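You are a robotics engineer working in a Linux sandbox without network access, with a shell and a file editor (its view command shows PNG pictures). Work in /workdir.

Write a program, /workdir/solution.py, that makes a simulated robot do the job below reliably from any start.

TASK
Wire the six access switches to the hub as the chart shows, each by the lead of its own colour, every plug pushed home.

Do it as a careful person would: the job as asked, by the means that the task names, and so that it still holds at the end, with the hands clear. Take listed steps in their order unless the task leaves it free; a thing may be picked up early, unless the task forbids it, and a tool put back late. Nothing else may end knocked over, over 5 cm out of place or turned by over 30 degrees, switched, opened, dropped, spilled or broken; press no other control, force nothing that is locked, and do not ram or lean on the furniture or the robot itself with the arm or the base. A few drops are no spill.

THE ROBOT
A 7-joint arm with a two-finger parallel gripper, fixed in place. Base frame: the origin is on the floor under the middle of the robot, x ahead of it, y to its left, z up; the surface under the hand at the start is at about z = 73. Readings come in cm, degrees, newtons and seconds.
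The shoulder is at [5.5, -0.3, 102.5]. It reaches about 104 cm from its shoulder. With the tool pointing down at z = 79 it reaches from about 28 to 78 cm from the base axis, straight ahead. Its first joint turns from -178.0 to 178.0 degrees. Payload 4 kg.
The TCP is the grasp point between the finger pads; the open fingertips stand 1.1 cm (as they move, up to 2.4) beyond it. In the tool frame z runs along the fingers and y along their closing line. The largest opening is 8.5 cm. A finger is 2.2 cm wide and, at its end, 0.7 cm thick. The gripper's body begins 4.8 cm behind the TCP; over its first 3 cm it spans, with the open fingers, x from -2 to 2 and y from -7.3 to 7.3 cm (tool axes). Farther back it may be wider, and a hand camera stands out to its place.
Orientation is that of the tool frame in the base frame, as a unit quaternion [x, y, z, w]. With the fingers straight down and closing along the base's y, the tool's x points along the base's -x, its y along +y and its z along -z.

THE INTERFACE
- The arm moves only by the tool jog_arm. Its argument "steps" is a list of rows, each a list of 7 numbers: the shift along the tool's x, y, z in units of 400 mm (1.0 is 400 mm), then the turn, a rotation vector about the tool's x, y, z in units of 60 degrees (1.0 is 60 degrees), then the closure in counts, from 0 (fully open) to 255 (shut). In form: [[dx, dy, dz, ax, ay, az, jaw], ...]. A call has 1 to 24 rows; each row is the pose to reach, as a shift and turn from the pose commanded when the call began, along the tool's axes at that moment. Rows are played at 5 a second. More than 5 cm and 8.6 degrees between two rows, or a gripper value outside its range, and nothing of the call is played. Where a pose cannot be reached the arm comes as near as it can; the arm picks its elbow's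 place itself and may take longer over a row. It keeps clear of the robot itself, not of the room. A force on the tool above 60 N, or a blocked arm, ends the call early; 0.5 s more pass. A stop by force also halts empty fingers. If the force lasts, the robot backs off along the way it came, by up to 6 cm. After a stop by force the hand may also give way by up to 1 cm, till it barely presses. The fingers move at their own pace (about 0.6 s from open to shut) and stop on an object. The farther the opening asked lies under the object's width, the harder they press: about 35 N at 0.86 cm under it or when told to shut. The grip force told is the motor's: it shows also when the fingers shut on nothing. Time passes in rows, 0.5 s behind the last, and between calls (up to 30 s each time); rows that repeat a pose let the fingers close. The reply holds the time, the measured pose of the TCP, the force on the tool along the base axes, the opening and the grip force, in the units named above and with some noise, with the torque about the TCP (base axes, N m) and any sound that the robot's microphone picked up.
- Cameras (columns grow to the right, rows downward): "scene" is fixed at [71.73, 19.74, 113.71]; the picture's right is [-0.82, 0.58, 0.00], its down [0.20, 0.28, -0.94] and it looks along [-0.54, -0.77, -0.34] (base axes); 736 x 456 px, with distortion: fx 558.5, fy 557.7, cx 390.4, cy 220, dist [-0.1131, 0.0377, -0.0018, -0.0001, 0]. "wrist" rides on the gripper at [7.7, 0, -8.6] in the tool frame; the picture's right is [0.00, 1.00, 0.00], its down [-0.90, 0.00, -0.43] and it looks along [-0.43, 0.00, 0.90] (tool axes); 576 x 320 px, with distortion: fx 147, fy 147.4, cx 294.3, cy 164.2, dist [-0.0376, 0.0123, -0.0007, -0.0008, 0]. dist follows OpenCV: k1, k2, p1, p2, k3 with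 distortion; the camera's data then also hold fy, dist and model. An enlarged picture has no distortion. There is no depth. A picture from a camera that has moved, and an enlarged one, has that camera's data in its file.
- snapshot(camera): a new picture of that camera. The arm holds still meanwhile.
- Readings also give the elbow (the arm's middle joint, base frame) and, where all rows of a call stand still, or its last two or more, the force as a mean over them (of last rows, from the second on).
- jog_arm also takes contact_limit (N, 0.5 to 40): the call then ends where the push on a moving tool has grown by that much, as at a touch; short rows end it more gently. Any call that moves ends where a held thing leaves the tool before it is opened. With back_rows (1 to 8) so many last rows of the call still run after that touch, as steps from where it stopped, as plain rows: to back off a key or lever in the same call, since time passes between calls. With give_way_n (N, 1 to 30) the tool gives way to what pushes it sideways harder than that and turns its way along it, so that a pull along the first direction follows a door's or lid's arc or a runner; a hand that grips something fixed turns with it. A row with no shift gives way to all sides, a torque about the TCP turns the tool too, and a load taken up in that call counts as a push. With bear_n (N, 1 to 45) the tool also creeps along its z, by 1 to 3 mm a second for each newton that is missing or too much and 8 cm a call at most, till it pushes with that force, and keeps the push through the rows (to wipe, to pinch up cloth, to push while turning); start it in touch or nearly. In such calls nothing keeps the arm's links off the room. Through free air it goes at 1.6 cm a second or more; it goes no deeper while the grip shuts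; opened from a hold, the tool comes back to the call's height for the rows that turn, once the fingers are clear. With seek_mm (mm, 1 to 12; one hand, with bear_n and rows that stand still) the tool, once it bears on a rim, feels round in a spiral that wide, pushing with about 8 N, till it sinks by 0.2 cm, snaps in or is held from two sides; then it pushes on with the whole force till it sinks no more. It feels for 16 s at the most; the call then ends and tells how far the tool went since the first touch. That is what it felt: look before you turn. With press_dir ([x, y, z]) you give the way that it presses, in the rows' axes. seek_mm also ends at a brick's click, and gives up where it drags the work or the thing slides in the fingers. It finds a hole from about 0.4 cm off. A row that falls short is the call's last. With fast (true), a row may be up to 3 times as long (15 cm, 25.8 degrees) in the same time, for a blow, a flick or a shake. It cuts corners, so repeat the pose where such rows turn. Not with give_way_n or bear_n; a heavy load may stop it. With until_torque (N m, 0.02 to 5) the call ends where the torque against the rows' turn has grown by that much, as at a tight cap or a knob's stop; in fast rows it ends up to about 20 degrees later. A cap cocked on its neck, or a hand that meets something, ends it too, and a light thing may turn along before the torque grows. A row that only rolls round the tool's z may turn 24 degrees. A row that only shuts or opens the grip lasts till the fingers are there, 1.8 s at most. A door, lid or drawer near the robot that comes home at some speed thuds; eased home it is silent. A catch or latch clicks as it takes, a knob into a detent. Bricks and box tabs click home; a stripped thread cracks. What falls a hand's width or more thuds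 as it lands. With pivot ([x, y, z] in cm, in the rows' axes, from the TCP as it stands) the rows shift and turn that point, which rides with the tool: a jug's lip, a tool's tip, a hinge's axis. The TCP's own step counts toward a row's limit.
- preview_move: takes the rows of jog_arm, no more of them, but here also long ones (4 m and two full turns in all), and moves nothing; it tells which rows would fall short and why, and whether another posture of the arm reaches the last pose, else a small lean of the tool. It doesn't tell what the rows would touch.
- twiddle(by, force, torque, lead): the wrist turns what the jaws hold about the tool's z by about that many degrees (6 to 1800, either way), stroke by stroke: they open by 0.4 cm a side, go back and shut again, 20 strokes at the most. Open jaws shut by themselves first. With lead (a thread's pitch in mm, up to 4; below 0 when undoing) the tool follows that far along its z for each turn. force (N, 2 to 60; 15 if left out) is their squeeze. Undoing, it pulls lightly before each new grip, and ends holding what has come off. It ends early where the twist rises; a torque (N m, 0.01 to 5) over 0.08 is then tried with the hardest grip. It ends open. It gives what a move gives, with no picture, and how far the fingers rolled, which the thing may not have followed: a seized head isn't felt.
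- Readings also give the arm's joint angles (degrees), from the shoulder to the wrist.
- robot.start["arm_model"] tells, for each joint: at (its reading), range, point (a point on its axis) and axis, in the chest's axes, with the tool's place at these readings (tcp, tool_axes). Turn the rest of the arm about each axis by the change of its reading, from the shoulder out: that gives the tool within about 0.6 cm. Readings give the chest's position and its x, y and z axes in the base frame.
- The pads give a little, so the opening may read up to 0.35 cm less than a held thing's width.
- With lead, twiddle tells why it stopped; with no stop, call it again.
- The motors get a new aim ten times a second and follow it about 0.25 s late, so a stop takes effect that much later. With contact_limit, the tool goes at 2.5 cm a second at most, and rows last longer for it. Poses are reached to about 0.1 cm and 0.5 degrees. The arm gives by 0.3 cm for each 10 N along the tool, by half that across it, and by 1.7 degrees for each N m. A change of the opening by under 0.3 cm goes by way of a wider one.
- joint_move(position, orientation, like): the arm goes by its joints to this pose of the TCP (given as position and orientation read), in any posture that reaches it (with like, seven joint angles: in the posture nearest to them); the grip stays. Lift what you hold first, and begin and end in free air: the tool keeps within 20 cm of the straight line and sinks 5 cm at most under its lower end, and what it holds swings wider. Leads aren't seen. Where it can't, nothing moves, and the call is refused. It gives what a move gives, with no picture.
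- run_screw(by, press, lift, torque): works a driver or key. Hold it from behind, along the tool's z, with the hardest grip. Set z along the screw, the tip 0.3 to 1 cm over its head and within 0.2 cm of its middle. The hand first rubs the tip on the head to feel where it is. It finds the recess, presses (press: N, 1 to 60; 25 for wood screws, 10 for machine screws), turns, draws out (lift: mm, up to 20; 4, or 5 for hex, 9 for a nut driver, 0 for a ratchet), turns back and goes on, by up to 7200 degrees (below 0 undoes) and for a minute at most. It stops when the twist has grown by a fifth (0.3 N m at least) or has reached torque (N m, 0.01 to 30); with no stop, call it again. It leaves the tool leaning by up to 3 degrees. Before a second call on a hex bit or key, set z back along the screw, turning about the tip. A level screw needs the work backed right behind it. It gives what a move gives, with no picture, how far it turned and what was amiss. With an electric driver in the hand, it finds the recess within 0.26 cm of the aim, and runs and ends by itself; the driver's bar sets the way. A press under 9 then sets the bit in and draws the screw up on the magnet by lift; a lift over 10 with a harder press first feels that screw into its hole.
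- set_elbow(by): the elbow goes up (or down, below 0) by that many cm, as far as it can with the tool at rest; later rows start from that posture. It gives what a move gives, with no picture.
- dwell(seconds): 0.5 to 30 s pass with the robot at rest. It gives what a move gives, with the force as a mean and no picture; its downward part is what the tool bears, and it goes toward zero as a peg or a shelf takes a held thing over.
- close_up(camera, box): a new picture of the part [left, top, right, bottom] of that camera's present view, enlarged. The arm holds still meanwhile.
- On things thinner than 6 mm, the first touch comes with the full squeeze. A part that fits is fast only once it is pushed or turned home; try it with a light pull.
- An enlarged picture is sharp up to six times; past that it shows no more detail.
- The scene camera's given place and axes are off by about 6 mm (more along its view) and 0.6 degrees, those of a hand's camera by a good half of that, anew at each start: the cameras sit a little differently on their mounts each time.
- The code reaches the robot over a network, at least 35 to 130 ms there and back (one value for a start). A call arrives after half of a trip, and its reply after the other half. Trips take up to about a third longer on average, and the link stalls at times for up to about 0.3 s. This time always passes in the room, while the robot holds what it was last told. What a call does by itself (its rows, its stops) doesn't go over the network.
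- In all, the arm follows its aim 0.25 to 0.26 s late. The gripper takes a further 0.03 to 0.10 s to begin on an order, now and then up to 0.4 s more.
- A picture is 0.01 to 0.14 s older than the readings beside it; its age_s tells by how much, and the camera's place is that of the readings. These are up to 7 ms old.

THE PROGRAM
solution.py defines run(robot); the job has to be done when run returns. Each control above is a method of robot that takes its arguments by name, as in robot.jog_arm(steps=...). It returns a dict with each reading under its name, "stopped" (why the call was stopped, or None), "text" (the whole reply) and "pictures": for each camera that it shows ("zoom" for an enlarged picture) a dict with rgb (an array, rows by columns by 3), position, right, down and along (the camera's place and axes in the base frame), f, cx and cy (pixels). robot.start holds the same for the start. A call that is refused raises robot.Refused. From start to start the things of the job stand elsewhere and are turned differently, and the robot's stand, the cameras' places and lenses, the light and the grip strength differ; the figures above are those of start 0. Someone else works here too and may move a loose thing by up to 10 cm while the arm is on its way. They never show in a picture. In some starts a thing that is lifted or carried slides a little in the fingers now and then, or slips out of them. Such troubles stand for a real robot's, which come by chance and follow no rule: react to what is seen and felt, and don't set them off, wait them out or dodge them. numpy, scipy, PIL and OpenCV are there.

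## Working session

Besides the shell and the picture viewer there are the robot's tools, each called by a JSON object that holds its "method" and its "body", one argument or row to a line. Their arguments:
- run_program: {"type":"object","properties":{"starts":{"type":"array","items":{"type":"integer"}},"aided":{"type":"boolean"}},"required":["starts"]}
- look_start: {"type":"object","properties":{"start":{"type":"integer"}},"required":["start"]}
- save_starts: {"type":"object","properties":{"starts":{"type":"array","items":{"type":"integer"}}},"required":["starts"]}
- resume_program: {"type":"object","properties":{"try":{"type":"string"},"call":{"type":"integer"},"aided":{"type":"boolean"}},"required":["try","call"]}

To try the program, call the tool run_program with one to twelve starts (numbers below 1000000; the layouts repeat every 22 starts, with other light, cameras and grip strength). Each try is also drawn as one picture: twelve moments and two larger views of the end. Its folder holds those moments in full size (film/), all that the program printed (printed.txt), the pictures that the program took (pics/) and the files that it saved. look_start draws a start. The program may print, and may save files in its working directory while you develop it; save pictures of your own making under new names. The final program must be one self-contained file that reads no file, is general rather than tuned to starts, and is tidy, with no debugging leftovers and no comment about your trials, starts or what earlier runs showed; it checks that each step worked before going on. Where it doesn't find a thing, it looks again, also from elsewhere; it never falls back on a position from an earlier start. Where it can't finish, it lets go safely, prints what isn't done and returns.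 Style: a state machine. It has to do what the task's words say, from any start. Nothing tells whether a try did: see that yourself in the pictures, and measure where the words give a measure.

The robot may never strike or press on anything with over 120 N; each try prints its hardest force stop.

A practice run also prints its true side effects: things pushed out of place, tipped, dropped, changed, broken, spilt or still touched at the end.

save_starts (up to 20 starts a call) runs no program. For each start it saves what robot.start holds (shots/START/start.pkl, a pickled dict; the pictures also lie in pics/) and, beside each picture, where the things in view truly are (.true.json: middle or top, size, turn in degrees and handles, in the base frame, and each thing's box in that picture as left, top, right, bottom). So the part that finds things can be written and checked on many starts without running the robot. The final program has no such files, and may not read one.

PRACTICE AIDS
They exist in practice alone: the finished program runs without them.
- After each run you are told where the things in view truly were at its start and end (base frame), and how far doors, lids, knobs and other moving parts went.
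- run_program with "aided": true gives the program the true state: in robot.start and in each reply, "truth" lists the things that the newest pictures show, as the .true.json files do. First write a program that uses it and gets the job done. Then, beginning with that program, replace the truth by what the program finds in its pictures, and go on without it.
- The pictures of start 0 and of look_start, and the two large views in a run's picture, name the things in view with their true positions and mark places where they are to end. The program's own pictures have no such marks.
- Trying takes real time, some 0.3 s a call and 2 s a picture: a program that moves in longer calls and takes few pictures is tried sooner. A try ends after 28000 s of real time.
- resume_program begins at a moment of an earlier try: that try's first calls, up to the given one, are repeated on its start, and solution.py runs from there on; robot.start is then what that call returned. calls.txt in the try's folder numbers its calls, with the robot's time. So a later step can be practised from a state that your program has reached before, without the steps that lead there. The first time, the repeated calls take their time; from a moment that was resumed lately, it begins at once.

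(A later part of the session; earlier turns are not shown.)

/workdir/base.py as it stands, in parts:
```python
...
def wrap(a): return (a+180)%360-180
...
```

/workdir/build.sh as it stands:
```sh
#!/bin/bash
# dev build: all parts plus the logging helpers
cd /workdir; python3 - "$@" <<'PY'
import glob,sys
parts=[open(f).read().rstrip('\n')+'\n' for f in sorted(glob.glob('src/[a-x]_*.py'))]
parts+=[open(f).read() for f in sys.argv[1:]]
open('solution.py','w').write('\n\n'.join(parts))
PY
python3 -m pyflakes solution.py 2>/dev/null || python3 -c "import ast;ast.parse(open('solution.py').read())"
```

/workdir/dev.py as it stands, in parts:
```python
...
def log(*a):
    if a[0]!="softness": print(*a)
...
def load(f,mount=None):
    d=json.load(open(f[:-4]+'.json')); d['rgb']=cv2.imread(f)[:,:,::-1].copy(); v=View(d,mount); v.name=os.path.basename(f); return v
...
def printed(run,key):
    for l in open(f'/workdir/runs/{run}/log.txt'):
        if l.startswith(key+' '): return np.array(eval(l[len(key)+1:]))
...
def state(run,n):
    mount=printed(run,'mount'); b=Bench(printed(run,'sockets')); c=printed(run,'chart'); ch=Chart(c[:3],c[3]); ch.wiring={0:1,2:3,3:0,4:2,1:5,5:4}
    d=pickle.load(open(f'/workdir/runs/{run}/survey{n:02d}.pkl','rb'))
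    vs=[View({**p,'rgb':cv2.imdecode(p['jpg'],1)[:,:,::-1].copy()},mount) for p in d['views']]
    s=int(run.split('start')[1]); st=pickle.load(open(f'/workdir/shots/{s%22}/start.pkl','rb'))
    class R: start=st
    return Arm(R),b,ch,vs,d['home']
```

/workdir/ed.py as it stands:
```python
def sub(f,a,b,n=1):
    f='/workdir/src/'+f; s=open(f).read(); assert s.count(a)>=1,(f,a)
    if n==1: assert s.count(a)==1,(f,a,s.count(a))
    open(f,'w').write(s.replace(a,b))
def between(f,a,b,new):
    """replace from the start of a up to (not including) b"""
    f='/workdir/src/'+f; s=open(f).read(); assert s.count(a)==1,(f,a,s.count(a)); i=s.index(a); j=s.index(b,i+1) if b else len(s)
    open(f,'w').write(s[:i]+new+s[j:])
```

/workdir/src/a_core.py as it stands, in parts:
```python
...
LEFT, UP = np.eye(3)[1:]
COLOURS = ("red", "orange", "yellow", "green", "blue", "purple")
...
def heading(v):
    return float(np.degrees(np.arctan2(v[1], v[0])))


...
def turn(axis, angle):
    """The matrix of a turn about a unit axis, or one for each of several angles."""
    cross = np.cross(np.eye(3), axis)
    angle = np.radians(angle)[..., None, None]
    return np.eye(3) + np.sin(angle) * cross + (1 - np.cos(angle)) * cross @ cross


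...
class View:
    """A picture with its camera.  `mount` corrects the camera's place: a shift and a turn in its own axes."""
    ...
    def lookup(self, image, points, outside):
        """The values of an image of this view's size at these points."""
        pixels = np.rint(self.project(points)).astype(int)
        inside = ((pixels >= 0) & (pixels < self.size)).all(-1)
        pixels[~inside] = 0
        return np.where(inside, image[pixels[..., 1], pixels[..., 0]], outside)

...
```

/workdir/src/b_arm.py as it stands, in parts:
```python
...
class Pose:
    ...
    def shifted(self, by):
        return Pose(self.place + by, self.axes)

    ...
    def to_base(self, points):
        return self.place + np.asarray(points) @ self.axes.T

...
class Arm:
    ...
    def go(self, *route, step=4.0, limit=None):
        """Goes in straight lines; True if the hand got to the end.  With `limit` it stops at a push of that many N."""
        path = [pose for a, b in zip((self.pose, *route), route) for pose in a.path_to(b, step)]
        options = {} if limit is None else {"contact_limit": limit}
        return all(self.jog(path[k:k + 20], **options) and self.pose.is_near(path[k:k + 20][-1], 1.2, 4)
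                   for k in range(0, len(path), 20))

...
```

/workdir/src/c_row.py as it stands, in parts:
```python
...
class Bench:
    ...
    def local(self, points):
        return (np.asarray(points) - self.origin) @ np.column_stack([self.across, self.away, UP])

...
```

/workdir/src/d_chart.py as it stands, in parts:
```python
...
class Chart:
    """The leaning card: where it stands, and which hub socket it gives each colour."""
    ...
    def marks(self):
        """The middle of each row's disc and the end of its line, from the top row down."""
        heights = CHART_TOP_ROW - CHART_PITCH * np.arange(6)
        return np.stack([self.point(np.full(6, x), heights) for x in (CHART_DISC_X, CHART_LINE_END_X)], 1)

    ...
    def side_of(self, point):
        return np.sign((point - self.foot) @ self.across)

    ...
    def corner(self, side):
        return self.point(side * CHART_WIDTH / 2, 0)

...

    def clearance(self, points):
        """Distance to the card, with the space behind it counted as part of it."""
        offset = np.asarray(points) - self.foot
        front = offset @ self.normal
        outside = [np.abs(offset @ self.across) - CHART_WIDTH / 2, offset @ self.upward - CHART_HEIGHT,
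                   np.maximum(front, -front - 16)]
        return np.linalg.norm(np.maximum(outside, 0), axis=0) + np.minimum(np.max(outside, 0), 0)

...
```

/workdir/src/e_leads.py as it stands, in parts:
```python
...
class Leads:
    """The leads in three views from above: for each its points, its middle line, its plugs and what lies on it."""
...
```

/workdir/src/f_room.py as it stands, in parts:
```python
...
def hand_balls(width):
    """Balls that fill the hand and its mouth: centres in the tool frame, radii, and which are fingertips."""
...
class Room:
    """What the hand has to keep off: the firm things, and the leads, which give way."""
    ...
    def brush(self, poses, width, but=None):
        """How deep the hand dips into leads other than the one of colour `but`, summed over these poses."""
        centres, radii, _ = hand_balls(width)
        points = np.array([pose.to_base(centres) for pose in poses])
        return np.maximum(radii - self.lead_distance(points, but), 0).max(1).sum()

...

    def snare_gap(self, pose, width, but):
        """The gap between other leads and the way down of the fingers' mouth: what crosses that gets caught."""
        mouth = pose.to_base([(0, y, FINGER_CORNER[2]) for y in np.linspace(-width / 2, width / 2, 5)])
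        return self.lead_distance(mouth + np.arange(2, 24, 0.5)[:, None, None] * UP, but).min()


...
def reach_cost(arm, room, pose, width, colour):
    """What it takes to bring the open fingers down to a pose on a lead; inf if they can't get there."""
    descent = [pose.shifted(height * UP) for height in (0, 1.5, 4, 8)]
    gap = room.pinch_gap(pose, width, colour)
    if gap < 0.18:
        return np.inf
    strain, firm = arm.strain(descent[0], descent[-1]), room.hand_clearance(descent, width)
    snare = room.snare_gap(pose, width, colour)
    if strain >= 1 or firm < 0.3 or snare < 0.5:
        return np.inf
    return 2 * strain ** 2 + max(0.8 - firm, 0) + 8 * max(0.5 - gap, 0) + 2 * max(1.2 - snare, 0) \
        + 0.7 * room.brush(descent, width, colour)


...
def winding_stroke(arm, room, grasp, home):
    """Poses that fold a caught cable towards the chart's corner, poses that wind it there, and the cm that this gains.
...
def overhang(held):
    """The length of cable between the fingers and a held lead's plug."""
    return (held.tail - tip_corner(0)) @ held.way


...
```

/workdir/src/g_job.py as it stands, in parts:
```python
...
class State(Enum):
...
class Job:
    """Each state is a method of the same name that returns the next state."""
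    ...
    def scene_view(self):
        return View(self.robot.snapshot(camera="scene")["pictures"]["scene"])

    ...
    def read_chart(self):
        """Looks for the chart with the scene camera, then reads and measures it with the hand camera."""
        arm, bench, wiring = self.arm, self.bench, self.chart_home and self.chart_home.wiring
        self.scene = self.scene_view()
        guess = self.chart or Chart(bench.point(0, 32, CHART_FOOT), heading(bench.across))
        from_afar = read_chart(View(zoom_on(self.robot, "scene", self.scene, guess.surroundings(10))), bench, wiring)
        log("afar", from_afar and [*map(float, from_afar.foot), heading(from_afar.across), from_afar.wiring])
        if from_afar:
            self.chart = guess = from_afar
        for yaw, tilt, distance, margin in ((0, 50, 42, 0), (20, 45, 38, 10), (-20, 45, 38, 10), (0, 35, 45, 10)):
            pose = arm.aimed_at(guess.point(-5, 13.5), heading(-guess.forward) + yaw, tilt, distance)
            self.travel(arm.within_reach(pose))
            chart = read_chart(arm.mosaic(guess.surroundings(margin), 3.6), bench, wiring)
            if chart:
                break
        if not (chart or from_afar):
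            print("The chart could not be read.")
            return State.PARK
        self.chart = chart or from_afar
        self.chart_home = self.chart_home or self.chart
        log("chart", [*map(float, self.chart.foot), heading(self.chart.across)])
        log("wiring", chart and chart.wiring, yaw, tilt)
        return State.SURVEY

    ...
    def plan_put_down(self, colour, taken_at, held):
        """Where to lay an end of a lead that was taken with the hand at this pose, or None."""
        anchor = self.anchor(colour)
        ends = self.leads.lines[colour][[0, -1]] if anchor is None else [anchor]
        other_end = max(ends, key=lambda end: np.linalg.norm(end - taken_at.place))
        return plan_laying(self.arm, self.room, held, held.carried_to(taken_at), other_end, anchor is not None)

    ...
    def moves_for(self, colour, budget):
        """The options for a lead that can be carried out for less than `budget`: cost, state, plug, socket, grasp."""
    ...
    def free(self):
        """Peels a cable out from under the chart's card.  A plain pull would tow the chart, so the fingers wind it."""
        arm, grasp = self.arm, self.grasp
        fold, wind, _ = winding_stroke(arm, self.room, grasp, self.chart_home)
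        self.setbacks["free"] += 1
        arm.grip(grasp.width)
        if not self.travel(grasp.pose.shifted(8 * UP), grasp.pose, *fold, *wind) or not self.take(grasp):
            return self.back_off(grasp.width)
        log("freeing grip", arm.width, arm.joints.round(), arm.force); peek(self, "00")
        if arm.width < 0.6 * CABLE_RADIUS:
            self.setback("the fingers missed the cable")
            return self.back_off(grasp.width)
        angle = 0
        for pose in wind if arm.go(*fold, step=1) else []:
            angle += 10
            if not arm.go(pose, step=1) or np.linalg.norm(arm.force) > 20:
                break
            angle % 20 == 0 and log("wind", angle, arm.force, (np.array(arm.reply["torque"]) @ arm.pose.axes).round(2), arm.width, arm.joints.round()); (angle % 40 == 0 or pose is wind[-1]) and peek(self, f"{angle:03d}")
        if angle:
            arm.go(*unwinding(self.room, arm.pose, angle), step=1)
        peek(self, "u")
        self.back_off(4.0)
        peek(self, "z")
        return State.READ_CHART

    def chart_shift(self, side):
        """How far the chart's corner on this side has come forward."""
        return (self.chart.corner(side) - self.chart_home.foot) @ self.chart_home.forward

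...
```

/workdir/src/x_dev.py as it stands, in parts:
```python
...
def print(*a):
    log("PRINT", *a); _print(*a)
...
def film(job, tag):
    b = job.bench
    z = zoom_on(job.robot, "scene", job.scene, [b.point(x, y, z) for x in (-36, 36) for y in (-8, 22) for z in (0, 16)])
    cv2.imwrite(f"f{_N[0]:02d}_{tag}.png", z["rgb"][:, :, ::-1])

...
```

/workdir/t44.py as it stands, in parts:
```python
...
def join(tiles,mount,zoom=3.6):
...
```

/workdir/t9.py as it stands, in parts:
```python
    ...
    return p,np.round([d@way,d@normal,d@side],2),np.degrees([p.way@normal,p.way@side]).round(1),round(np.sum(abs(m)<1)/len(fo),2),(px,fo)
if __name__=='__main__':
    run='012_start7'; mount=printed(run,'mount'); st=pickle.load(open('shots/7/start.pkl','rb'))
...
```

View /workdir/v/a.png

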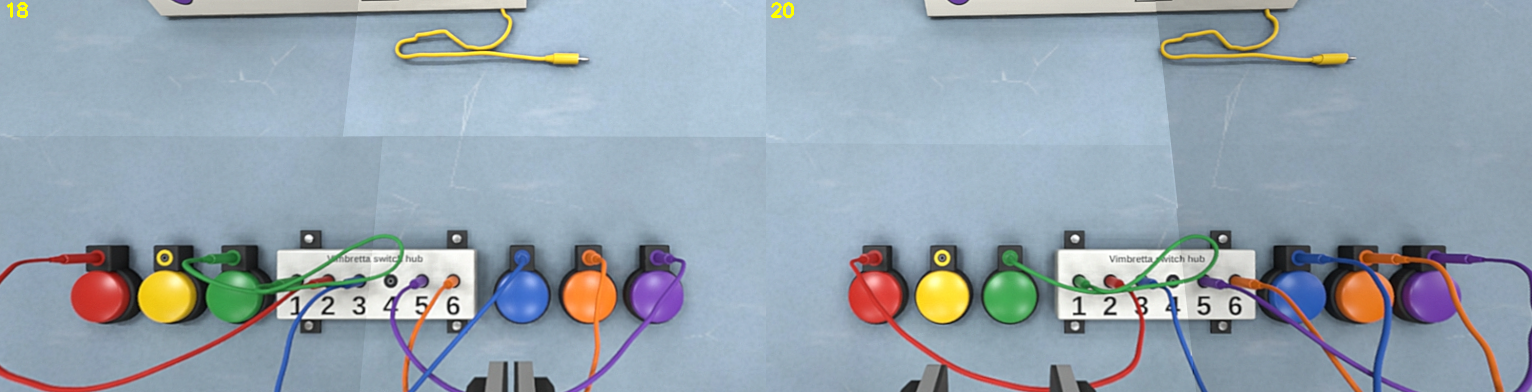

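```bash
cd /workdir; nproc; free -g | head -2; cat > t45.py <<'E'
import os; os.environ['OMP_NUM_THREADS']='1'; os.environ['OPENBLAS_NUM_THREADS']='1'
import dev
from dev import *
dev.log=lambda *a:None
cv2.setNumThreads(1)
def sections(run):
    txt=open(f'runs/{run}/log.txt').read(); parts=re.split(r'^survey (\d+)\n',txt,flags=re.M)
    chart=re.findall(r'^chart (\[.*\])',parts[0],flags=re.M)[-1]; home=chart
    for n,body in zip(parts[1::2],parts[2::2]):
        yield int(n),body,eval(chart),eval(home)
        c=re.findall(r'^chart (\[.*\])',body,flags=re.M)
        if c: chart=c[-1]
def mk(run,n,c,h):
    arm,b,ch0,vs,home=state(run,n); ch=Chart(c[:3],c[3]); ch.wiring=ch0.wiring
    L=Leads(vs,b,ch,set(home.values())); room=Room(b,ch,set(home),L.points,L.arches)
    j=Job.__new__(Job); j.arm,j.bench,j.chart,j.leads,j.room,j.plugged=arm,b,ch,L,room,home; j.setbacks=Counter(); j.tried=[]; j.doubtful=set(); j.checked=set(); j.chart_home=ch0
    return j
def tread(room,pose,width,colour):
    c,r,t=hand_balls(width)
    return min((room.trees[colour].query(pose.shifted(h*UP).to_base(c[t]))[0]-r[t]).min() for h in (0,))
def work(a):
    run,n,body,c,h=a
    m=re.search(r'^chosen (\w+) (\w+) \[(.*?)\]',body,flags=re.M)
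    if not m or m[1]=='UNPLUG': return
    try:
        j=mk(run,n,c,h); col=COLOURS.index(m[2]); where=np.array(m[3].split(),float)
        moves=j.moves_for(col,np.inf)
        mv=min(moves,key=lambda k:np.linalg.norm(j.bench.local(k[4].pose.place)-where)); g=mv[4]
        d=np.linalg.norm(j.bench.local(g.pose.place)-where)
        if d>0.5: return
        print(run,n,m[1],m[2],'w',round(g.width,1),'tread',round(tread(j.room,g.pose,g.width,col),2),re.findall(r'PRINT (.*)',body),flush=True)
    except Exception as e: print('ERR',run,n,e,flush=True)
if __name__=='__main__':
    from multiprocessing import Pool
    jobs=[(r,*s) for r in sys.argv[1:] for s in sections(r)]
    with Pool(os.cpu_count()) as p: p.map(work,jobs,1)
E
time timeout 500 python3 t45.py 047_start348 047_start436 047_start414 045_start210 045_start213 > v/tread.txt; sort -k8,8n v/tread.txt | cut -c1-140
```

```text
2
               total        used        free      shared  buff/cache   available
Mem:               3           0           3           0           0           3
047_start348 30 PICK yellow w 4.4 tread -0.31 ["yellow lead: something is in the fingers' way"]
047_start348 32 PICK yellow w 4.4 tread -0.31 ['yellow lead: the fingers did not shut on the plug alone']
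047_start348 13 FREE yellow w 3.7 tread -0.3 []
047_start348 34 PICK yellow w 2.5 tread -0.3 ["yellow lead: something is in the fingers' way"]
047_start348 18 PICK yellow w 3.0 tread -0.29 ["yellow lead: something is in the fingers' way"]
047_start348 29 PICK yellow w 4.4 tread -0.27 ["yellow lead: something is in the fingers' way"]
047_start348 24 PICK yellow w 3.0 tread -0.26 ["yellow lead: something is in the fingers' way"]
047_start348 26 PICK yellow w 3.0 tread -0.26 ["yellow lead: something is in the fingers' way"]
047_start348 28 PICK yellow w 4.4 tread -0.26 ["yellow lead: something is in the fingers' way"]
047_start436 12 FREE yellow w 3.7 tread -0.26 []
047_start348 33 PICK yellow w 2.5 tread -0.25 ["yellow lead: something is in the fingers' way"]
047_start436 21 FREE yellow w 3.7 tread -0.24 ["yellow lead: something is in the fingers' way"]
047_start348 19 PICK yellow w 3.0 tread -0.23 ["yellow lead: something is in the fingers' way"]
047_start348 20 PICK yellow w 3.0 tread -0.23 ["yellow lead: something is in the fingers' way"]
047_start348 25 PICK yellow w 3.0 tread -0.23 ["yellow lead: something is in the fingers' way"]
047_start436 20 FREE yellow w 3.7 tread -0.23 ["yellow lead: something is in the fingers' way"]
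047_start436 22 FREE yellow w 3.7 tread -0.23 ["yellow lead: something is in the fingers' way"]
047_start414 13 FREE yellow w 3.7 tread -0.22 []
047_start436 19 FREE yellow w 3.7 tread -0.22 ["yellow lead: something is in the fingers' way"]
047_start348 35 PICK yellow w 2.5 tread -0.21 []
047_start436 18 FREE yellow w 3.7 tread -0.21 ["yellow lead: something is in the fingers' way"]
045_start213 11 PICK yellow w 1.6 tread 0.29 ['yellow lead: there is no room for the fingers']
045_start213 29 PINCH green w 2.2 tread 0.33 []
045_start213 5 PICK yellow w 1.6 tread 0.34 ['yellow lead: there is no room for the fingers']
047_start436 24 PICK yellow w 4.4 tread 0.34 ['yellow lead: the plug is not where it was seen']
047_start436 2 PICK orange w 1.6 tread 0.36 []
045_start213 26 PICK blue w 3.0 tread 0.43 []
045_start210 3 PICK yellow w 2.5 tread 0.48 []
047_start414 9 PICK blue w 2.5 tread 0.49 []
045_start210 16 PICK orange w 2.1 tread 0.52 []
045_start210 8 PICK yellow w 2.0 tread 0.52 []
047_start348 9 PICK blue w 2.5 tread 0.52 []
045_start210 20 PINCH purple w 2.2 tread 0.53 []
047_start348 6 PICK purple w 2.5 tread 0.53 []
047_start436 5 PICK purple w 2.5 tread 0.53 []
045_start213 20 PICK red w 2.1 tread 0.54 []
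047_start414 18 PICK yellow w 2.5 tread 0.54 []
047_start414 6 PICK purple w 2.5 tread 0.55 []
047_start436 8 PICK blue w 2.5 tread 0.55 []
045_start210 11 PICK red w 2.3 tread 0.57 []
047_start436 15 FREE yellow w 2.2 tread 0.57 []
045_start213 4 PICK yellow w 2.3 tread 0.59 []
045_start210 7 PICK yellow w 2.3 tread 0.6 []
045_start213 3 PICK yellow w 2.5 tread 0.61 []
047_start348 7 PICK purple w 2.3 tread 0.61 []
047_start436 6 PICK purple w 2.3 tread 0.61 []
045_start213 27 PICK blue w 2.3 tread 0.62 []
047_start348 2 PICK orange w 2.3 tread 0.62 []
047_start414 2 PICK orange w 2.3 tread 0.62 []
047_start414 7 PICK purple w 2.3 tread 0.62 []
045_start210 9 PICK red w 2.3 tread 0.63 []
045_start213 17 PICK red w 2.3 tread 0.63 []
045_start213 19 PICK red w 2.3 tread 0.64 []
047_start348 36 PICK yellow w 2.3 tread 0.64 []
045_start210 4 PICK yellow w 2.3 tread 0.65 []
045_start213 15 PICK purple w 2.5 tread 0.65 []
047_start414 11 PICK green w 2.5 tread 0.68 []
045_start210 22 PICK orange w 2.5 tread 0.69 []
047_start348 14 FREE yellow w 2.2 tread 0.72 []
047_start348 16 FREE yellow w 2.2 tread 0.72 []
047_start348 3 PICK orange w 2.5 tread 0.72 []
047_start436 10 PICK green w 2.5 tread 0.72 []
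047_start436 13 FREE yellow w 2.2 tread 0.72 []
045_start210 13 PICK blue w 2.5 tread 0.73 []
045_start210 2 PICK green w 2.5 tread 0.73 []
045_start213 31 PICK green w 2.5 tread 0.73 []
047_start348 1 PICK orange w 2.5 tread 0.73 []
045_start213 21 PICK orange w 2.5 tread 0.74 []
047_start348 10 PICK blue w 2.5 tread 0.74 []
047_start348 11 PICK green w 2.5 tread 0.74 []
047_start414 20 PICK yellow w 2.5 tread 0.74 []
047_start436 4 PICK red w 2.5 tread 0.74 []
047_start436 9 PICK blue w 2.5 tread 0.74 []
047_start414 10 PICK blue w 2.5 tread 0.75 []
045_start210 12 PICK red w 2.5 tread 0.76 []
045_start210 25 PICK orange w 2.5 tread 0.76 []
045_start213 23 PICK purple w 2.5 tread 0.76 []
047_start348 37 PICK yellow w 2.5 tread 0.76 []
047_start414 15 FREE yellow w 3.0 tread 0.77 []
047_start414 17 FREE yellow w 2.2 tread 0.77 []
047_start414 3 PICK orange w 2.5 tread 0.77 []
045_start210 1 PICK green w 2.5 tread 0.78 []
045_start210 17 PICK purple w 2.5 tread 0.78 []
047_start414 4 PICK red w 2.5 tread 0.78 []
047_start436 1 PICK orange w 2.5 tread 0.78 []
047_start436 3 PICK red w 2.5 tread 0.78 []
047_start348 5 PICK red w 2.5 tread 0.79 []
047_start414 1 PICK orange w 2.5 tread 0.79 []
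045_start210 14 PICK blue w 2.5 tread 0.8 []
045_start213 22 PICK orange w 2.5 tread 0.8 []
047_start348 4 PICK red w 2.5 tread 0.8 []
047_start414 5 PICK red w 2.5 tread 0.8 []
045_start213 10 PINCH yellow w 2.2 tread 0.81 []
045_start213 14 PICK yellow w 4.4 tread 0.81 []
045_start213 18 PICK red w 2.5 tread 0.81 []
047_start414 14 FREE yellow w 2.2 tread 0.82 []
047_start348 12 PICK green w 3.6 tread 0.87 []
047_start436 11 PICK green w 3.0 tread 0.87 []
047_start414 12 PICK green w 3.0 tread 0.89 []
047_start414 19 PINCH yellow w 2.2 tread 0.89 []
045_start210 24 PICK purple w 3.6 tread 0.9 ['purple lead: the plug did not go in']
045_start213 7 PINCH yellow w 2.2 tread 0.9 []
045_start210 10 PICK red w 3.0 tread 0.91 []
045_start213 30 PICK green w 3.6 tread 0.91 []
047_start414 8 PICK purple w 3.0 tread 0.91 []
047_start436 7 PICK purple w 3.0 tread 0.91 []
045_start210 5 PICK yellow w 4.4 tread 0.92 ['yellow lead: there is no room for the fingers']
045_start213 1 PINCH green w 2.2 tread 0.92 []
045_start213 24 PINCH purple w 2.2 tread 0.94 []
045_start213 28 PICK blue w 3.6 tread 0.94 []
045_start213 2 PINCH red w 2.2 tread 0.95 []
047_start348 8 PICK purple w 3.0 tread 0.95 []
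045_start210 15 PICK orange w 3.6 tread 0.96 []
045_start213 25 PICK purple w 3.0 tread 0.96 []
045_start210 18 PICK purple w 3.0 tread 0.98 ['purple lead: the plug did not go in']
045_start210 21 PICK purple w 3.6 tread 1.0 ['purple lead: the plug did not go in']
045_start210 26 PICK purple w 4.4 tread 1.03 []
real	1m58.557s
user	3m52.150s
sys	0m2.068s
```

```bash
cd /workdir; mkdir -p old/v11; cp src/*.py old/v11/; cat > e.py <<'E'
from ed import *
sub('f_room.py','''    def snare_gap(self, pose, width, but):''','''    def tread(self, pose, width, colour):
        """How deep the open fingertips step on the lead that they are to take, as where it loops back."""
        centres, radii, tips = hand_balls(width)
        return max((radii[tips] - self.trees[colour].query(pose.to_base(centres[tips]))[0]).max(), 0)

    def snare_gap(self, pose, width, but):''')
sub('f_room.py','''        + 0.7 * room.brush(descent, width, colour)
''','''        + 0.7 * room.brush(descent, width, colour) + 20 * room.tread(pose, width, colour)
''')
E
python3 e.py; cat > t46.py <<'E'
from t45 import *
def work2(a):
    run,n=a.split(':'); n=int(n)
    _,body,c,h=[s for s in sections(run) if s[0]==n][0]
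    m=re.search(r'^chosen .*',body,flags=re.M); j=mk(run,n,c,h); col=COLOURS.index(m[0].split()[2])
    out=[f'{a} WAS {m[0]}']
    for cost,st,plug,sock,g in j.moves_for(col,np.inf):
        extra=''
        if st is State.FREE:
            f,w,gain=winding_stroke(j.arm,j.room,g,j.chart_home); extra=f'fold {len(f)} wind {len(w)} gain {gain:.1f}'
        elif sock is None:
            p=j.plan_put_down(col,g.pose,g.held); extra=f'lay {j.bench.local(p.place).round(1)}'
        out.append(f'    {cost:.2f} {st.name} {j.bench.local(g.pose.place).round(1)} sock {sock} w {g.width:.1f} tilt {g.pose.tilt:.0f} yaw {wrap(g.pose.yaw-heading(j.bench.across)):.0f} over {overhang(g.held):.1f} tread {tread(j.room,g.pose,g.width,col):.2f} {extra}')
    print('\n'.join(out),flush=True)
if __name__=='__main__':
    from multiprocessing import Pool
    with Pool(2) as p: p.map(work2,sys.argv[1:],1)
E
time python3 t46.py 047_start348:13 047_start348:18 047_start348:22 047_start348:28 047_start348:33 047_start436:12 047_start436:18 047_start436:20 047_start414:13 047_start370:13
```

```text
047_start348:18 WAS chosen PICK yellow [32.  22.7  2.4] to 8 cost 0.98 tilt 50
    4.34 PICK [31.7 22.2  2.2] sock 8 w 4.4 tilt 57 yaw 4 over -2.2 tread -0.11 
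    5.72 PICK [32.7 21.9  2.7] sock None w 2.9 tilt 13 yaw -47 over -1.6 tread 0.05 lay [ 3.7 14.   2.8]
    5.40 PINCH [34.8 19.8  2.5] sock None w 2.2 tilt 45 yaw -20 over 26.8 tread 0.22 lay [30.4 14.   2.6]
047_start348:22 WAS chosen PINCH yellow [32.9 20.3  2.5] to None cost 1.88 tilt 45
    5.70 PICK [31.8 22.6  2.4] sock 8 w 3.1 tilt 50 yaw -8 over -2.3 tread -0.21 
    7.21 PICK [32.5 22.   2.7] sock None w 5.0 tilt 13 yaw -78 over -1.6 tread 0.25 lay [ 3.4 14.   2.8]
    5.07 PINCH [34.5 19.6  2.5] sock None w 2.2 tilt 45 yaw -20 over 26.3 tread 0.15 lay [29.9 14.   2.6]
047_start348:13 WAS chosen FREE yellow [ 4.3 26.3  2.6] to None cost 3.65 tilt 12
    19.56 FREE [ 4.7 26.7  2.6] sock None w 1.3 tilt 24 yaw 5 over 9.5 tread 0.47 fold 17 wind 10 gain 1.1
047_start348:28 WAS chosen PICK yellow [29.6 23.8  2.4] to 8 cost 1.87 tilt 50
    5.96 PICK [29.5 23.6  2.2] sock 8 w 4.4 tilt 57 yaw -7 over -2.5 tread -0.17 
    7.06 PICK [30.3 23.3  2.7] sock None w 5.0 tilt 13 yaw -89 over -1.6 tread 0.05 lay [ 3.3 14.   2.8]
    5.77 PINCH [33.2 20.2  2.5] sock None w 2.2 tilt 45 yaw -20 over 26.1 tread 0.91 lay [29.7 14.   2.6]
047_start348:33 WAS chosen PICK yellow [29.4 24.4  2.4] to 8 cost 0.07 tilt 50
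    4.28 PICK [28.6 24.   2.1] sock 8 w 3.0 tilt 63 yaw 10 over -1.8 tread -0.12 
    5.62 PICK [30.1 23.9  2.7] sock None w 2.9 tilt 13 yaw -16 over -1.6 tread 0.05 lay [ 4.  14.   2.8]
    4.66 PINCH [28.3 24.   3.4] sock None w 3.0 tilt 25 yaw -2 over 18.6 tread 0.09 lay [22.9 14.   2.8]
047_start436:18 WAS chosen FREE yellow [11.9 26.6  2.4] to None cost 2.61 tilt 0
    19.84 FREE [ 8.4 27.4  2.6] sock None w 2.2 tilt 12 yaw 153 over 8.9 tread -0.01 fold 19 wind 0 gain 0.0
047_start436:12 WAS chosen FREE yellow [ 3.6 26.2  2.6] to None cost 3.52 tilt 12
    18.96 FREE [ 4.5 26.7  2.6] sock None w 1.3 tilt 12 yaw 3 over 9.9 tread 0.49 fold 17 wind 10 gain 1.1
047_start436:20 WAS chosen FREE yellow [11.3 26.6  2.4] to None cost 1.34 tilt 0
    18.39 FREE [11.3 26.6  2.4] sock None w 3.0 tilt 0 yaw 11 over 6.5 tread -0.01 fold 17 wind 10 gain 1.1
047_start414:13 WAS chosen FREE yellow [ 3.9 26.3  2.6] to None cost 3.62 tilt 12
    20.24 FREE [-2.4 26.7  2.4] sock None w 2.2 tilt 0 yaw 2 over 16.4 tread 0.87 fold 15 wind 0 gain 0.0
047_start370:13 WAS chosen FREE yellow [ 3.9 26.3  2.6] to None cost 3.6 tilt 12
    20.22 FREE [-2.3 26.8  2.4] sock None w 2.2 tilt 0 yaw 2 over 16.3 tread 0.82 fold 15 wind 0 gain 0.0
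real	0m32.362s
user	0m58.133s
sys	0m0.468s
```

```bash
cd /workdir; cat > e.py <<'E'
from ed import *
between('f_room.py','    def tread(self','    def snare_gap','''    def treads_on(self, pose, width, colour):
        """Whether the open fingertips step on the lead that they are to take, as where it loops back."""
        centres, radii, tips = hand_balls(width)
        return (self.trees[colour].query(pose.to_base(centres[tips]))[0] - radii[tips]).min() < 0.15

''')
sub('f_room.py','20 * room.tread(pose, width, colour)','6 * room.treads_on(pose, width, colour)')
sub('d_chart.py','''    def clearance(self, points):''','''    def swing(self, view, side):
        """By how many degrees a picture shows the card turned about its corner on this side."""
        lines = np.linspace(*self.marks().swapaxes(0, 1), 60) - self.corner(side)

        def match(angle):
            colours = view.lookup(view.labels, lines @ turn(UP, angle).T + self.corner(side), -1)
            return np.sum(colours == list(self.wiring)) - abs(angle) / 2

        return max(range(-45, 46), key=match)

    def clearance(self, points):''')
sub('g_job.py','''        angle = 0
        for pose in wind if arm.go(*fold, step=1) else []:
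            angle += 10
            if not arm.go(pose, step=1) or np.linalg.norm(arm.force) > 20:
                break
''','''        angle = 0
        for pose in wind if arm.go(*fold, step=1) else []:
            angle += 10
            if not arm.go(pose, step=1) or np.linalg.norm(arm.force) > 20 or self.chart_turns_along():
                break
''')
sub('g_job.py','''    def chart_shift(self, side):''','''    def chart_turns_along(self):
        """Whether the chart turns with the fingers at its corner instead of giving up the cable."""
        swing = self.chart.swing(self.scene_view(), self.chart.side_of(self.arm.pose.place))
        log("swing", swing)
        return abs(swing) > 14

    def chart_shift(self, side):''')
sub('g_job.py','(0, 35, 45, 10)):','(0, 35, 45, 20)):')
E
python3 e.py; sed -n '/def treads_on/,/def snare_gap/p' src/f_room.py; sed -n '/def mosaic/,/def [a-z]/p' src/b_arm.py;  sed -n '/def lookup/,/def [a-z]/p' src/a_core.py; cat ed.py
```

```text
    def treads_on(self, pose, width, colour):
        """Whether the open fingertips step on the lead that they are to take, as where it loops back."""
        centres, radii, tips = hand_balls(width)
        return (self.trees[colour].query(pose.to_base(centres[tips]))[0] - radii[tips]).min() < 0.15

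    def snare_gap(self, pose, width, but):
    def mosaic(self, points, zoom=2.4):
        """Enlarged pictures that cover these points, joined into one."""
        wide = self.wide_view()
        pixels = np.clip(wide.project(points), 0, wide.size)
        low, high = pixels.min(0), pixels.max(0)
        counts = np.maximum(np.ceil((high - low) * zoom / wide.size - 0.15), 1).astype(int)
        step = (high - low) / counts
        tiles = [enlarge(self.robot, "wrist", wide.size, low + step * cell - 3, low + step * cell + step + 3)
                 for cell in np.ndindex(*counts)]
        tiles = [sharpened(tile, self.softness) for tile in tiles]
        focal = zoom * wide.focal[0]
        corners = np.array([(np.array([[0, 0], wide.size]) - [t["cx"], t["cy"]]) * focal / t["f"] for t in tiles])
        centre = -corners[:, 0].min(0)
        width, height = (corners[:, 1].max(0) + centre).astype(int)
        rgb = np.zeros((height, width, 3), np.uint8)
        for tile in sorted(tiles, key=lambda t: t["f"]):
            gain = focal / tile["f"]
            warp = np.array([[gain, 0, centre[0] - gain * tile["cx"]], [0, gain, centre[1] - gain * tile["cy"]]])
            cv2.warpAffine(tile["rgb"], warp, (width, height), rgb, cv2.INTER_LINEAR, cv2.BORDER_TRANSPARENT)
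        return View({**tiles[-1], "rgb": rgb, "f": focal, "cx": centre[0], "cy": centre[1]}, self.mount)


def enlarge(robot, camera, size, low, high):
    def lookup(self, image, points, outside):
        """The values of an image of this view's size at these points."""
        pixels = np.rint(self.project(points)).astype(int)
        inside = ((pixels >= 0) & (pixels < self.size)).all(-1)
        pixels[~inside] = 0
        return np.where(inside, image[pixels[..., 1], pixels[..., 0]], outside)

    def sample(self, points, image=None):
def sub(f,a,b,n=1):
    f='/workdir/src/'+f; s=open(f).read(); assert s.count(a)>=1,(f,a)
    if n==1: assert s.count(a)==1,(f,a,s.count(a))
    open(f,'w').write(s.replace(a,b))
def between(f,a,b,new):
    """replace from the start of a up to (not including) b"""
    f='/workdir/src/'+f; s=open(f).read(); assert s.count(a)==1,(f,a,s.count(a)); i=s.index(a); j=s.index(b,i+1) if b else len(s)
    open(f,'w').write(s[:i]+new+s[j:])
```

{"method": "save_starts", "body": {
  "starts": [370,436,348,414]
}}

```text
shots/370: start.pkl, pics/000_scene.true.json, pics/000_wrist.true.json
shots/436: start.pkl, pics/000_scene.true.json, pics/000_wrist.true.json
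shots/348: start.pkl, pics/000_scene.true.json, pics/000_wrist.true.json
shots/414: start.pkl, pics/000_scene.true.json, pics/000_wrist.true.json
```

```bash
cd /workdir; cat > t47.py <<'E'
from dev import *
W={0:1,2:3,3:0,4:2,1:5,5:4}
for s in (370,436,348,414):
    run=f'047_start{s}'; c=printed(run,'chart'); ch=Chart(c[:3],c[3]); ch.wiring=W
    P=pickle.load(open(f'shots/{s}/start.pkl','rb'))['pictures']['scene']; v=View(P)
    print(s,np.round(P['position']))
    for shift in ((0,0),(1.5,0),(-1.5,0),(0,1.5),(0,-1.5)):
        out=[]
        for a in (0,-5,-10,-15,-20,-30,10,20):
            k=ch.corner(1); g=Chart(turn(UP,a)@(ch.foot-k)+k+shift[0]*ch.across+shift[1]*ch.forward,c[3]+a); g.wiring=W
            t=time.time(); out.append((-a,g.swing(v,1)))
        print('   ',shift,out,round(time.time()-t,2))
    f=cv2.imread(f'runs/{run}/film.png')[:,:,::-1]; h,w=P['rgb'].shape[:2]
    if s==370:
        H=int(round(640*h/w)); y0=600+(400-H)//2
        im=cv2.resize(f[y0:y0+H,:640],(w,h)); print('  end',ch.swing(View({**P,'rgb':im}),1))
E
python3 t47.py; python3 t46.py 047_start348:13 047_start348:18 047_start348:22 047_start348:28 047_start348:33 047_start436:12 047_start436:18 047_start436:20
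```

```text
370 [ 25.  65. 114.]
    (0, 0) [(0, 2), (5, 7), (10, 12), (15, 17), (20, 22), (30, 32), (-10, -8), (-20, -18)] 0.01
    (1.5, 0) [(0, 2), (5, 7), (10, 12), (15, 17), (20, 22), (30, 32), (-10, -8), (-20, -18)] 0.01
    (-1.5, 0) [(0, 2), (5, 7), (10, 12), (15, 17), (20, 22), (30, 32), (-10, -8), (-20, -18)] 0.01
    (0, 1.5) [(0, -1), (5, 4), (10, 9), (15, 14), (20, 19), (30, 29), (-10, -11), (-20, -21)] 0.01
    (0, -1.5) [(0, 5), (5, 10), (10, 15), (15, 20), (20, 25), (30, 35), (-10, -5), (-20, -15)] 0.01
  end 30
436 [ -7. -94. 109.]
    (0, 0) [(0, 4), (5, 9), (10, 14), (15, 19), (20, 24), (30, 34), (-10, -6), (-20, -16)] 0.01
    (1.5, 0) [(0, 4), (5, 9), (10, 14), (15, 19), (20, 24), (30, 34), (-10, -6), (-20, -16)] 0.01
    (-1.5, 0) [(0, 4), (5, 9), (10, 14), (15, 19), (20, 24), (30, 34), (-10, -6), (-20, -16)] 0.01
    (0, 1.5) [(0, 1), (5, 6), (10, 11), (15, 16), (20, 21), (30, 31), (-10, -9), (-20, -19)] 0.01
    (0, -1.5) [(0, 7), (5, 12), (10, 17), (15, 22), (20, 27), (30, 37), (-10, -3), (-20, -13)] 0.01
348 [-10. -92. 111.]
    (0, 0) [(0, 5), (5, 10), (10, 15), (15, 20), (20, 25), (30, 35), (-10, -5), (-20, -15)] 0.01
    (1.5, 0) [(0, 5), (5, 10), (10, 15), (15, 20), (20, 25), (30, 35), (-10, -5), (-20, -15)] 0.01
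    (-1.5, 0) [(0, 6), (5, 11), (10, 16), (15, 21), (20, 26), (30, 36), (-10, -4), (-20, -14)] 0.01
    (0, 1.5) [(0, 2), (5, 7), (10, 12), (15, 17), (20, 22), (30, 32), (-10, -8), (-20, -18)] 0.01
    (0, -1.5) [(0, 9), (5, 14), (10, 19), (15, 24), (20, 29), (30, 39), (-10, -1), (-20, -11)] 0.01
414 [ -1.  64. 108.]
    (0, 0) [(0, 4), (5, 9), (10, 14), (15, 19), (20, 24), (30, 34), (-10, -6), (-20, -16)] 0.01
    (1.5, 0) [(0, 4), (5, 9), (10, 14), (15, 19), (20, 24), (30, 34), (-10, -6), (-20, -16)] 0.01
    (-1.5, 0) [(0, 4), (5, 9), (10, 14), (15, 19), (20, 24), (30, 34), (-10, -6), (-20, -16)] 0.01
    (0, 1.5) [(0, 1), (5, 6), (10, 11), (15, 16), (20, 21), (30, 31), (-10, -9), (-20, -19)] 0.01
    (0, -1.5) [(0, 7), (5, 12), (10, 17), (15, 22), (20, 27), (30, 37), (-10, -3), (-20, -13)] 0.01
047_start348:18 WAS chosen PICK yellow [32.  22.7  2.4] to 8 cost 0.98 tilt 50
    6.98 PICK [32.  22.7  2.4] sock 8 w 3.0 tilt 50 yaw -20 over -2.3 tread -0.29 
    6.47 PICK [32.7 21.9  2.7] sock None w 3.7 tilt 13 yaw -62 over -1.6 tread 0.25 lay [ 3.6 14.   2.8]
    5.40 PINCH [34.8 19.8  2.5] sock None w 2.2 tilt 45 yaw -20 over 26.8 tread 0.22 lay [30.4 14.   2.6]
047_start348:13 WAS chosen FREE yellow [ 4.3 26.3  2.6] to None cost 3.65 tilt 12
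    19.56 FREE [ 4.7 26.7  2.6] sock None w 1.3 tilt 24 yaw 5 over 9.5 tread 0.47 fold 17 wind 10 gain 1.1
047_start348:22 WAS chosen PINCH yellow [32.9 20.3  2.5] to None cost 1.88 tilt 45
    7.04 PICK [31.9 22.8  2.4] sock 8 w 3.0 tilt 50 yaw -20 over -2.3 tread -0.27 
    7.21 PICK [32.5 22.   2.7] sock None w 5.0 tilt 13 yaw -78 over -1.6 tread 0.25 lay [ 3.4 14.   2.8]
    5.07 PINCH [34.5 19.6  2.5] sock None w 2.2 tilt 45 yaw -20 over 26.3 tread 0.15 lay [29.9 14.   2.6]
047_start348:28 WAS chosen PICK yellow [29.6 23.8  2.4] to 8 cost 1.87 tilt 50
    7.87 PICK [29.6 23.8  2.4] sock 8 w 4.4 tilt 50 yaw -7 over -2.3 tread -0.26 
    10.12 PICK [30.9 22.8  2.7] sock None w 2.3 tilt 13 yaw -43 over -2.3 tread -0.31 lay [ 3.  14.   2.8]
    5.77 PINCH [33.2 20.2  2.5] sock None w 2.2 tilt 45 yaw -20 over 26.1 tread 0.91 lay [29.7 14.   2.6]
047_start348:33 WAS chosen PICK yellow [29.4 24.4  2.4] to 8 cost 0.07 tilt 50
    6.07 PICK [29.4 24.4  2.4] sock 8 w 2.5 tilt 50 yaw -2 over -2.3 tread -0.25 
    6.37 PICK [30.1 23.9  2.7] sock None w 3.7 tilt 13 yaw -31 over -1.6 tread 0.30 lay [ 3.8 14.   2.8]
    4.89 PINCH [29.2 23.7  3.6] sock None w 3.0 tilt 25 yaw -3 over 19.6 tread 0.40 lay [23.9 14.   2.8]
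047_start436:12 WAS chosen FREE yellow [ 3.6 26.2  2.6] to None cost 3.52 tilt 12
    18.96 FREE [ 4.5 26.7  2.6] sock None w 1.3 tilt 12 yaw 3 over 9.9 tread 0.49 fold 17 wind 10 gain 1.1
047_start436:18 WAS chosen FREE yellow [11.9 26.6  2.4] to None cost 2.61 tilt 0
    19.95 FREE [ 7.8 27.8  2.4] sock None w 1.3 tilt 0 yaw -23 over 10.3 tread 0.22 fold 18 wind 0 gain 0.0
047_start436:20 WAS chosen FREE yellow [11.3 26.6  2.4] to None cost 1.34 tilt 0
    18.70 FREE [11.3 26.6  2.4] sock None w 3.7 tilt 0 yaw -9 over 6.5 tread 0.25 fold 19 wind 10 gain 1.1
```

```bash
cd /workdir; cat > e.py <<'E'
from ed import *
sub('g_job.py','''        swing = self.chart.swing(self.scene_view(), self.chart.side_of(self.arm.pose.place))
        log("swing", swing)
        return abs(swing) > 14
''','''        side = self.chart.side_of(self.arm.pose.place)
        swing = self.chart.swing(self.scene_view(), side) - self.chart.swing(self.scene, side)
        log("swing", swing)
        return abs(swing) > 12
''')
E
python3 e.py; python3 mkfinal.py; ./build.sh; python3 -c "import solution"; for s in 480 502 524 546 568 486 496 499; do echo -n "$((s%22)) "; done
```

```text
once []
unknown set() 2218 lines
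18 18 18 18 18 2 12 15 
```

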